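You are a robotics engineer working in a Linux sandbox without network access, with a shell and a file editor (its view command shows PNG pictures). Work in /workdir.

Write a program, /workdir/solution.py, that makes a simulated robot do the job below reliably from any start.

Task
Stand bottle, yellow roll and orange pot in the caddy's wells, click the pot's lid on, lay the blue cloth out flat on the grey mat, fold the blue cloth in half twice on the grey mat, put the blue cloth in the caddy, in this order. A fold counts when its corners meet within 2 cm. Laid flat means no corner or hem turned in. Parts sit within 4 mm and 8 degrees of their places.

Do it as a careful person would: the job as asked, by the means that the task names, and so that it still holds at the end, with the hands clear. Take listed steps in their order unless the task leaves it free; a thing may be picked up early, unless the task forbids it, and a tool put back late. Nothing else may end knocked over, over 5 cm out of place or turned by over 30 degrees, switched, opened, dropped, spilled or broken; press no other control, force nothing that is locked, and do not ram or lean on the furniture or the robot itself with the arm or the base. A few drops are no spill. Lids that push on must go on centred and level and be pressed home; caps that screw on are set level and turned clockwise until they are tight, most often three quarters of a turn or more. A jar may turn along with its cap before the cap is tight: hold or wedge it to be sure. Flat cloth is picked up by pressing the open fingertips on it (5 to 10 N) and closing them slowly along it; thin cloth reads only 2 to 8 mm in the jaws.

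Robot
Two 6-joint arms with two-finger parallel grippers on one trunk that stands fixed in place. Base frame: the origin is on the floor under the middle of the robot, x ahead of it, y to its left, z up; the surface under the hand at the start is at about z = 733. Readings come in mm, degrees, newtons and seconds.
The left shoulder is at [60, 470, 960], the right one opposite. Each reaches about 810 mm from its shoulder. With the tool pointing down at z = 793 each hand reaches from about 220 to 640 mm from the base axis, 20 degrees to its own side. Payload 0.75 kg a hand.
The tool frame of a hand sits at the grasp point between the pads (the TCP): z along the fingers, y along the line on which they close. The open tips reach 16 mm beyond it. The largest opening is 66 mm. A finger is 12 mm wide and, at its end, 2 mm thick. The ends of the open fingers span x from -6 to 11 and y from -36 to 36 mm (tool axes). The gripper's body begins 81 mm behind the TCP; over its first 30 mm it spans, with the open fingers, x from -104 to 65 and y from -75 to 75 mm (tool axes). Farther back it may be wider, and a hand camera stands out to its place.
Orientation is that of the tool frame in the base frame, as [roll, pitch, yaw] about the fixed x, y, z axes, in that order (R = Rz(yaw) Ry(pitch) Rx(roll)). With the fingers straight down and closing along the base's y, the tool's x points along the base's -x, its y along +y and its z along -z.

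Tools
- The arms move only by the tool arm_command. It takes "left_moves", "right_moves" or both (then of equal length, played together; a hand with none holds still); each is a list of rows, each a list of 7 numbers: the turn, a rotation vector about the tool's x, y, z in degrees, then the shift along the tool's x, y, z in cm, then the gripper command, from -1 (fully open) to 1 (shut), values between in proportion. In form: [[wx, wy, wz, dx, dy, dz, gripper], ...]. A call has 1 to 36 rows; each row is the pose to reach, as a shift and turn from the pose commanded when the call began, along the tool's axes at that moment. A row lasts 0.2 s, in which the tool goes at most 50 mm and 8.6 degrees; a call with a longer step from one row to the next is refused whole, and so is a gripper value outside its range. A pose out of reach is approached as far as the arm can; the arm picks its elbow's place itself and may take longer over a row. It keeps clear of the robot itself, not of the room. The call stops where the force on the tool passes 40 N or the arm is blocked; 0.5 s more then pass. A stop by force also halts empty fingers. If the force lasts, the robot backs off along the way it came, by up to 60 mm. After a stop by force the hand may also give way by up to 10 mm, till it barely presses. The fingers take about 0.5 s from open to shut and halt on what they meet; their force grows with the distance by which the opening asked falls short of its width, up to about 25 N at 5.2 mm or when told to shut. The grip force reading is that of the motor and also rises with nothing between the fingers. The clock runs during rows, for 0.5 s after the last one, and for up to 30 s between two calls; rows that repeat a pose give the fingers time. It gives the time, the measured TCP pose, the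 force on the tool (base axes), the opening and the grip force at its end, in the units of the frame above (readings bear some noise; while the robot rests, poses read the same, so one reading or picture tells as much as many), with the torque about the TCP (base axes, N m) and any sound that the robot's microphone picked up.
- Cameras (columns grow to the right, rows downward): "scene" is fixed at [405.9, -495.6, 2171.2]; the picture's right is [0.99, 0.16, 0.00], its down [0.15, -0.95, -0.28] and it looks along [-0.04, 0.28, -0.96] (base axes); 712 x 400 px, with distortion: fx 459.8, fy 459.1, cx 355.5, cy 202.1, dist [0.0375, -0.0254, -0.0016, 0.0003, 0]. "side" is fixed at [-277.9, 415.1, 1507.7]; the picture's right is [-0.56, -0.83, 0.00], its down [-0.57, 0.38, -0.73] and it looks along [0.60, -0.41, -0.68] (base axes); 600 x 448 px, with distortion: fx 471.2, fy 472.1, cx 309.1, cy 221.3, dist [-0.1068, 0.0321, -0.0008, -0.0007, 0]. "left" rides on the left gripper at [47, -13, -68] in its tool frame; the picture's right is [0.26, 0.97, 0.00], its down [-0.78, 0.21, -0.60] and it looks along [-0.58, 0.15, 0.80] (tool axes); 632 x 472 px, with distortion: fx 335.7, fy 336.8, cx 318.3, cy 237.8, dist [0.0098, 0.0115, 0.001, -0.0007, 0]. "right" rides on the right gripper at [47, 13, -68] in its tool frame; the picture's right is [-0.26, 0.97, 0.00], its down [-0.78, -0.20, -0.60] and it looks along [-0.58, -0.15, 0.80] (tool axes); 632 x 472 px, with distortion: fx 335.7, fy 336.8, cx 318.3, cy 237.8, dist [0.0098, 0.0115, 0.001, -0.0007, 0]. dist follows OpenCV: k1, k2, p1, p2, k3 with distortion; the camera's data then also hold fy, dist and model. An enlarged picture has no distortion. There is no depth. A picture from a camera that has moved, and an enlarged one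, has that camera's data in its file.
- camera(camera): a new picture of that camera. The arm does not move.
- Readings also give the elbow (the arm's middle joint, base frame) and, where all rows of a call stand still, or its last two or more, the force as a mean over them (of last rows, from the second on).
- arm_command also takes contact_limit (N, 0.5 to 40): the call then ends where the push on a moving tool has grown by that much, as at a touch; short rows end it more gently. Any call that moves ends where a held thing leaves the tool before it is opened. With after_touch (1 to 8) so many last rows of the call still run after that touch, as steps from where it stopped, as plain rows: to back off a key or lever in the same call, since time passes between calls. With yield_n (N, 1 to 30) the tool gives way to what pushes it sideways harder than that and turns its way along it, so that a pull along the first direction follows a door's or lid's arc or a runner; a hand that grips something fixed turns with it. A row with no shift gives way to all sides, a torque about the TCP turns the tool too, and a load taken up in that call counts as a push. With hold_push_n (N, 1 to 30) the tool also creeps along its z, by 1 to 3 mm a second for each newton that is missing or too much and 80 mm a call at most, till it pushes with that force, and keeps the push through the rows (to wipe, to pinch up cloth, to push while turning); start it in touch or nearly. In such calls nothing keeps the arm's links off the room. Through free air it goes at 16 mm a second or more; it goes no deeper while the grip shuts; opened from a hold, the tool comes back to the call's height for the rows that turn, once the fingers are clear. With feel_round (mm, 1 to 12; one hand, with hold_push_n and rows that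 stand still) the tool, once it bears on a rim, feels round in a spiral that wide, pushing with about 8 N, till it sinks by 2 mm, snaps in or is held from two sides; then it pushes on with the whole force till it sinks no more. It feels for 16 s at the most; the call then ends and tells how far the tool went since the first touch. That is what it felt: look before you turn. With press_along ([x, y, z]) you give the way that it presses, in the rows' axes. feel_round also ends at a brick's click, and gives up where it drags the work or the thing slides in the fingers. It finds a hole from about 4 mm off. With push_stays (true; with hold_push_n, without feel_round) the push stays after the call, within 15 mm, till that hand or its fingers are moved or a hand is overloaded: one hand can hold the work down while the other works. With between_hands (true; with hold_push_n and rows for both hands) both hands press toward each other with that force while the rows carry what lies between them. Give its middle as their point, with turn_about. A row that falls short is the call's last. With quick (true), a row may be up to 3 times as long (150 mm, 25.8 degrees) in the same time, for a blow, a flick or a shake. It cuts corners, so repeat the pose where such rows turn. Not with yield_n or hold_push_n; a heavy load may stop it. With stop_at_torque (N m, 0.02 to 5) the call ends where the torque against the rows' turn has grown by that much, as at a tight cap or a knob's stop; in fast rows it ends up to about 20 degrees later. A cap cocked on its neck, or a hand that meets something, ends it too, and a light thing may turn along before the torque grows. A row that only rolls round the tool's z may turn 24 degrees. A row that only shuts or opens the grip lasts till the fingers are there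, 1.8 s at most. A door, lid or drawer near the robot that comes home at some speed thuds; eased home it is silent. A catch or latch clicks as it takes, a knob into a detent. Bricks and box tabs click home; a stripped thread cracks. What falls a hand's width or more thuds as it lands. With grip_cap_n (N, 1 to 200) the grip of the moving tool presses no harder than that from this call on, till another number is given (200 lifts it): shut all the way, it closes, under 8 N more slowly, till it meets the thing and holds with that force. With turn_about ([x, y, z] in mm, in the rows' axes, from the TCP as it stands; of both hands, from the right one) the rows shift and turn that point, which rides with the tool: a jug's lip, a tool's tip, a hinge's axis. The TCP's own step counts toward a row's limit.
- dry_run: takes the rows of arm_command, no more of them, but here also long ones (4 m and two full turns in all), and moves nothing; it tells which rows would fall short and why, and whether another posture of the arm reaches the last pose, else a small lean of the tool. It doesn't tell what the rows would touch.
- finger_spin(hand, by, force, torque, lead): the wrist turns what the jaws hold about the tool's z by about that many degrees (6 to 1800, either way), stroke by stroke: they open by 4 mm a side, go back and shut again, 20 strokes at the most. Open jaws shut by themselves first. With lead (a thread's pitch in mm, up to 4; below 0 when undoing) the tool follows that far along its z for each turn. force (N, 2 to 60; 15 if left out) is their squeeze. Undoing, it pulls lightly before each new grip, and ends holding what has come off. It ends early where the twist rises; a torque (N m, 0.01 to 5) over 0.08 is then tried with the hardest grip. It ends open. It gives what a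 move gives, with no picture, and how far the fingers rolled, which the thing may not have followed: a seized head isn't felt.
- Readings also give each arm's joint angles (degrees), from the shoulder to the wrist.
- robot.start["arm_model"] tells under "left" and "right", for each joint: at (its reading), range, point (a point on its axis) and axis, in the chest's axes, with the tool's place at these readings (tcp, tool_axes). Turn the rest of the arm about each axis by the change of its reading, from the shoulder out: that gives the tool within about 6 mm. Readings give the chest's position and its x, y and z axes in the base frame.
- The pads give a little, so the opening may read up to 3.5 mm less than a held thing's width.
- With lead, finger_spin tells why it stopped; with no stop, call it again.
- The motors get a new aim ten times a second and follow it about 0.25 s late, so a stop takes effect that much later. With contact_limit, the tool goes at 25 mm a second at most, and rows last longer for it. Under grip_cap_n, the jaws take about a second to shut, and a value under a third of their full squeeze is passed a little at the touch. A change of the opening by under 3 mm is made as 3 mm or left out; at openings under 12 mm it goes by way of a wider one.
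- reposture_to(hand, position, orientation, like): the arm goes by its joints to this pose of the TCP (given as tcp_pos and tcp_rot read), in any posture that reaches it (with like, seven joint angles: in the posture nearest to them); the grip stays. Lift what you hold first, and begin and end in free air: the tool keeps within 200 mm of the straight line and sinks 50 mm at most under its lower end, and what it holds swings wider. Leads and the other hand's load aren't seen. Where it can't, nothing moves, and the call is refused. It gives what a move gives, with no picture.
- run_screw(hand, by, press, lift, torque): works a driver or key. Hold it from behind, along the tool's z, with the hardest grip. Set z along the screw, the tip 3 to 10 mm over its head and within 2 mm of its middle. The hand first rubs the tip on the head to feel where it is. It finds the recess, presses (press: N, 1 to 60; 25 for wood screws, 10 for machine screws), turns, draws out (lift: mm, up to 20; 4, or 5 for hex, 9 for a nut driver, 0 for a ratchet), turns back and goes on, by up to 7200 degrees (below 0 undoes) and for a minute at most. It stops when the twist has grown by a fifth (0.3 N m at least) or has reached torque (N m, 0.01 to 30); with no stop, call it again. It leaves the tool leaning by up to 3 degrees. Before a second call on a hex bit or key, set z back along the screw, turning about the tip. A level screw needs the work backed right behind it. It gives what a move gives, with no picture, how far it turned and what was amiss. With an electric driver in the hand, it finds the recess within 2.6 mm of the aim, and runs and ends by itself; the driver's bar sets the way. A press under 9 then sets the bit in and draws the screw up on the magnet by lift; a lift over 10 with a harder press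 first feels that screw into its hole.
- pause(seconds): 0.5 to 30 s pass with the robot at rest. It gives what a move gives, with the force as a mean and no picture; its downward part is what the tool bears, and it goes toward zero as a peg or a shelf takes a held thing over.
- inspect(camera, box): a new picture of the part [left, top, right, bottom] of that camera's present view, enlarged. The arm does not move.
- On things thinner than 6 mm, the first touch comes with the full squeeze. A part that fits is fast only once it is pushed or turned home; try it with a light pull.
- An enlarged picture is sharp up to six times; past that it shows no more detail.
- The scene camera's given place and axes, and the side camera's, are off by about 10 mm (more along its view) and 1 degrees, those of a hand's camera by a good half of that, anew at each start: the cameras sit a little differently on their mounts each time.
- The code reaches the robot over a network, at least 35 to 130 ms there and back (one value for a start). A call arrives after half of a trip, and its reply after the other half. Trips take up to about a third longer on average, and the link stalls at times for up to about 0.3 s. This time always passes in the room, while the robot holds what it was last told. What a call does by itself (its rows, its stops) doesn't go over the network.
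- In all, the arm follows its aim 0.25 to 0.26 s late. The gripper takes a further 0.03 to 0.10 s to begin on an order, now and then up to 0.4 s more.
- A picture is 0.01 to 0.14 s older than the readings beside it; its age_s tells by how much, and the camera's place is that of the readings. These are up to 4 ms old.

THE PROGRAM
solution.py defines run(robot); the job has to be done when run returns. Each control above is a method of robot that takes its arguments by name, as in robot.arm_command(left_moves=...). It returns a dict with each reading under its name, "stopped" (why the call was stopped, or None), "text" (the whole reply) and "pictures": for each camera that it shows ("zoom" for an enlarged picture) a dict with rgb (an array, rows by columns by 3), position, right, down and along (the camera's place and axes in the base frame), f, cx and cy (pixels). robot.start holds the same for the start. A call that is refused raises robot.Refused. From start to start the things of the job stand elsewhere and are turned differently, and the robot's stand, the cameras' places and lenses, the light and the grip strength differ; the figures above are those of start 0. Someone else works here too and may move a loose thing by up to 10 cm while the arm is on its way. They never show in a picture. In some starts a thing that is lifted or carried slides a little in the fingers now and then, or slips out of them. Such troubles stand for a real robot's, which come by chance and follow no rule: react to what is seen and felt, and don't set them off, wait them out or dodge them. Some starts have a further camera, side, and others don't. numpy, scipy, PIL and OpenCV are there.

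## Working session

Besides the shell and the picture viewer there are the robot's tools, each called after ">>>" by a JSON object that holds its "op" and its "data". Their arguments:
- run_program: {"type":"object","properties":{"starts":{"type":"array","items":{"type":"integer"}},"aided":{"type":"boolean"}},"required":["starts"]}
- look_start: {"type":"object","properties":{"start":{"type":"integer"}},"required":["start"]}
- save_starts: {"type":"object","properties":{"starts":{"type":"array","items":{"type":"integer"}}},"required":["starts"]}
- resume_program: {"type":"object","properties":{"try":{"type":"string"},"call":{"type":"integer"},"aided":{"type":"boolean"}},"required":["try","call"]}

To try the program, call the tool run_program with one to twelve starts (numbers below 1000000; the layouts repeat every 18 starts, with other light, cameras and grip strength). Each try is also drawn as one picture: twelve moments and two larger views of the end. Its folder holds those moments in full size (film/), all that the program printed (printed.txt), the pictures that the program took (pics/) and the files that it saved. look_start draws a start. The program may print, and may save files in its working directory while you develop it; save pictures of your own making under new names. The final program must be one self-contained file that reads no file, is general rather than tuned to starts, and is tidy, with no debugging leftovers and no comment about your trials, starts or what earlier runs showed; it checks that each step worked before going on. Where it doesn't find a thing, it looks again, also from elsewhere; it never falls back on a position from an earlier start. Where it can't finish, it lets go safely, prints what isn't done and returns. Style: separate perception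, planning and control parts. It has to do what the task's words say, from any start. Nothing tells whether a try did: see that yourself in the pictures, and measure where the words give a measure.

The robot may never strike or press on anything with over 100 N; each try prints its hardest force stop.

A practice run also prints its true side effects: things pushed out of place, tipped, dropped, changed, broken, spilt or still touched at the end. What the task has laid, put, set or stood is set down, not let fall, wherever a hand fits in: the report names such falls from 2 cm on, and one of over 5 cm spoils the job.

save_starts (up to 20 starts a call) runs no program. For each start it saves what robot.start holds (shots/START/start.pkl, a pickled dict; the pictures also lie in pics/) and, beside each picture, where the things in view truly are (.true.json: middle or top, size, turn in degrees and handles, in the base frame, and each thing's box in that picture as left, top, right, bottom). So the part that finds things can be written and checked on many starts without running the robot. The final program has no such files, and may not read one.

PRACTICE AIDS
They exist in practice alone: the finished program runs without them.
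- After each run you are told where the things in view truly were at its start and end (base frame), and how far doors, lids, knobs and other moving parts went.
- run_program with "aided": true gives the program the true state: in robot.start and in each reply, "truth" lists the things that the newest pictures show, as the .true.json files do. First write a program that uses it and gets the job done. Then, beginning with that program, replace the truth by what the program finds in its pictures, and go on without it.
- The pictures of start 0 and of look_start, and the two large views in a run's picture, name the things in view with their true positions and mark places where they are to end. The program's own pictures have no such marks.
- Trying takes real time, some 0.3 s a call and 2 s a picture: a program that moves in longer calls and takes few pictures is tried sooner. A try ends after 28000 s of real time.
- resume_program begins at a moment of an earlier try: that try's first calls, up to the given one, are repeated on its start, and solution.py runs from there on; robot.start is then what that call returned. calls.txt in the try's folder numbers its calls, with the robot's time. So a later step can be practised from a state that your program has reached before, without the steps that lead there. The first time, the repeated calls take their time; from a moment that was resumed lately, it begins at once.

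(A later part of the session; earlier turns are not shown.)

View /tmp/end214.png

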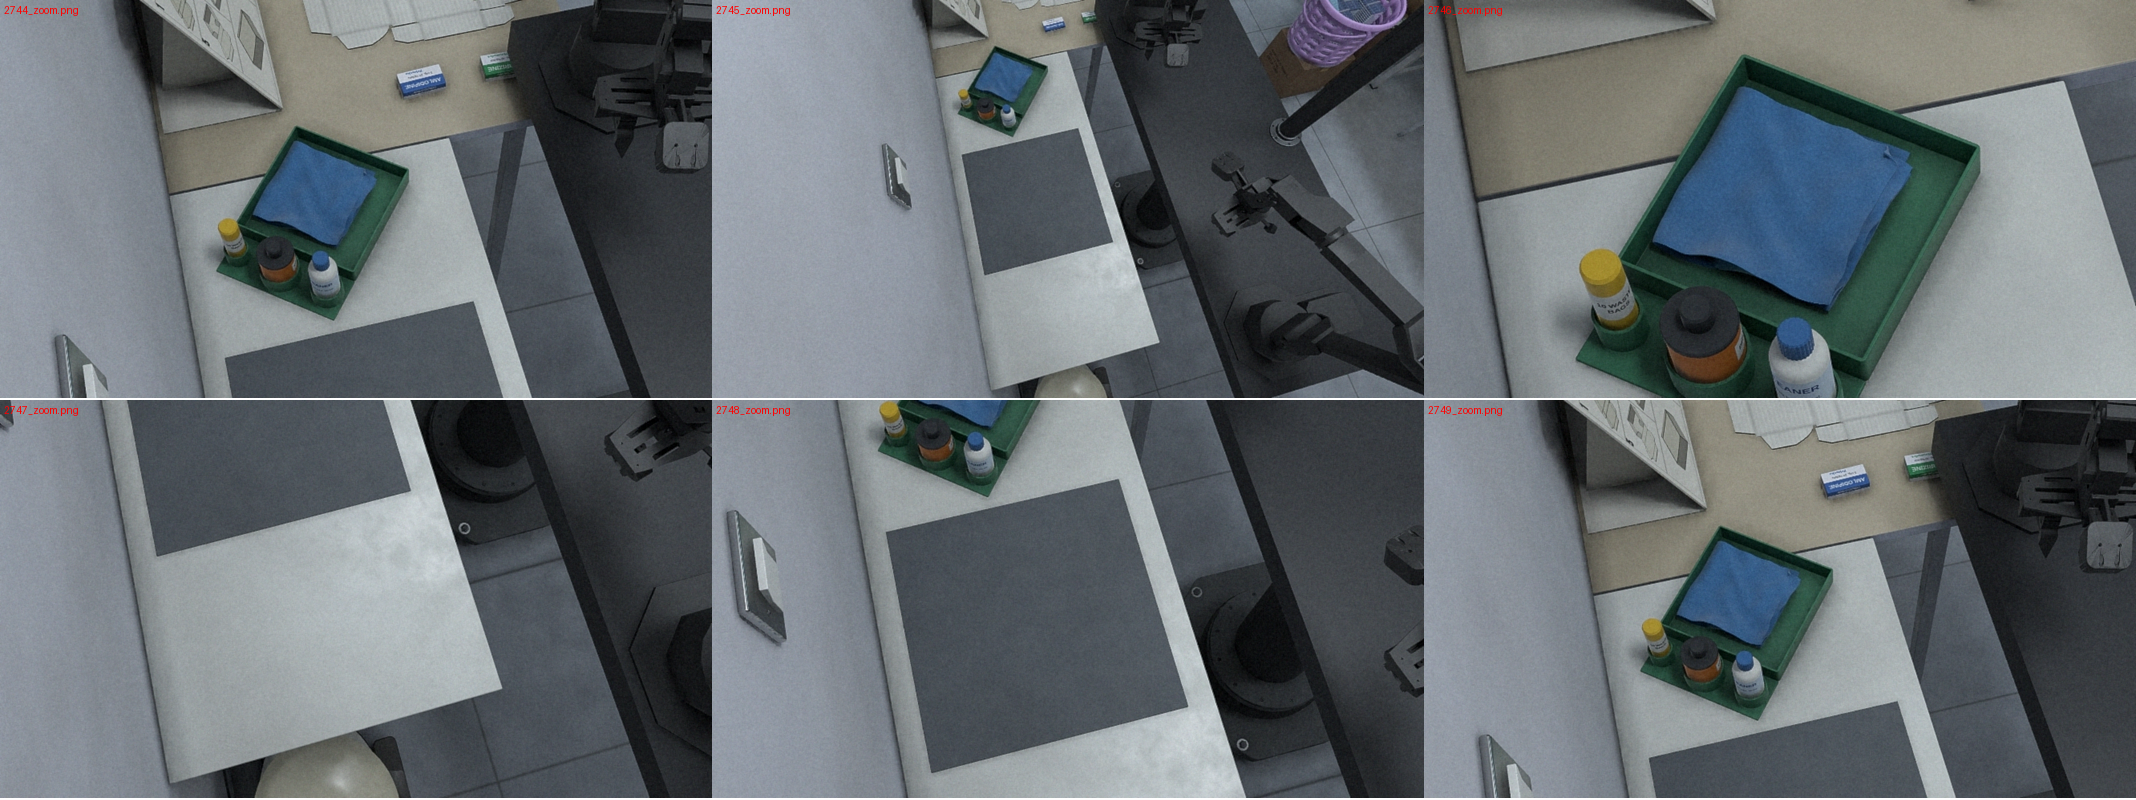

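```bash
cd /workdir && cmp solution.py runs/127_start214/solution.py && echo "solution.py is the file that ran" && python3 - <<'E'
from PIL import Image
im=Image.open('runs/127_start214/pics/2746_zoom.png').convert('RGB')
im.crop((410,105,530,225)).resize((720,720),Image.LANCZOS).save('/tmp/corner214.png')
E
for s in 200 201 202 203 204 205 207 208 211 213 214 216; do echo "== $s"; cat runs/127_start$s/printed.txt; done
```

```text
solution.py is the file that ran
== 200
the bottle slid in the fingers and was set down; looking again
The caddy is packed
== 201
the lid is no longer where it was; looking again
The caddy is packed
== 202
the bottle slid in the fingers and was set down; looking again
Spreading the cloth again: the second fold is uneven
The caddy is packed
== 203
The caddy is packed
== 204
the lid has slipped out of the hand; looking again
Spreading the cloth again: the second fold is uneven
The caddy is packed
== 205
Spreading the cloth again: the folds have shifted
Spreading the cloth again: the second fold is uneven
Spreading the cloth again: the first fold is uneven
Spreading the cloth again: the cloth hangs over the tray's rim
Spreading the cloth again: a pinch has rumpled the cloth
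The caddy is packed
== 207
the pot is no longer where it was; looking again
The caddy is packed
== 208
The caddy is packed
== 211
the bottle slid in the fingers and was set down; looking again
the pot slid in the fingers and was set down; looking again
Spreading the cloth again: the second fold is uneven
Spreading the cloth again: the second fold is uneven
Spreading the cloth again: the second fold is uneven
Spreading the cloth again: the cloth hangs over the tray's rim
Spreading the cloth again: the folds have shifted
The caddy is packed
== 213
Spreading the cloth again: the second fold is uneven
Spreading the cloth again: the second fold is uneven
Spreading the cloth again: the second fold is uneven
Spreading the cloth again: the cloth hangs over the tray's rim
Spreading the cloth again: the first fold is uneven
Spreading the cloth again: a pinch has rumpled the cloth
The caddy is packed
== 214
Spreading the cloth again: the folds have shifted
Spreading the cloth again: the second fold is uneven
Spreading the cloth again: the cloth would not lie flat
Spreading the cloth again: the cloth hangs over the tray's rim
Spreading the cloth again: the second fold is uneven
The caddy is packed
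== 216
The caddy is packed
```

View /tmp/corner214.png

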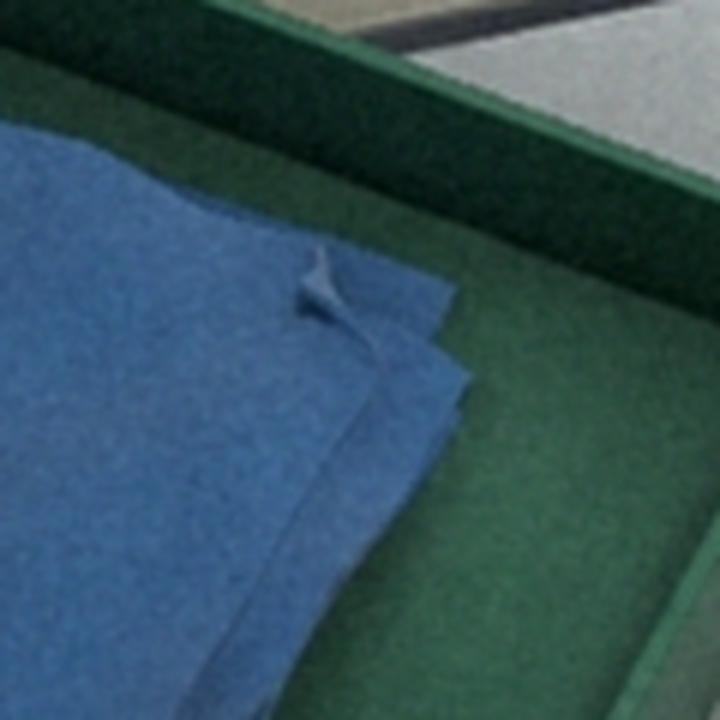

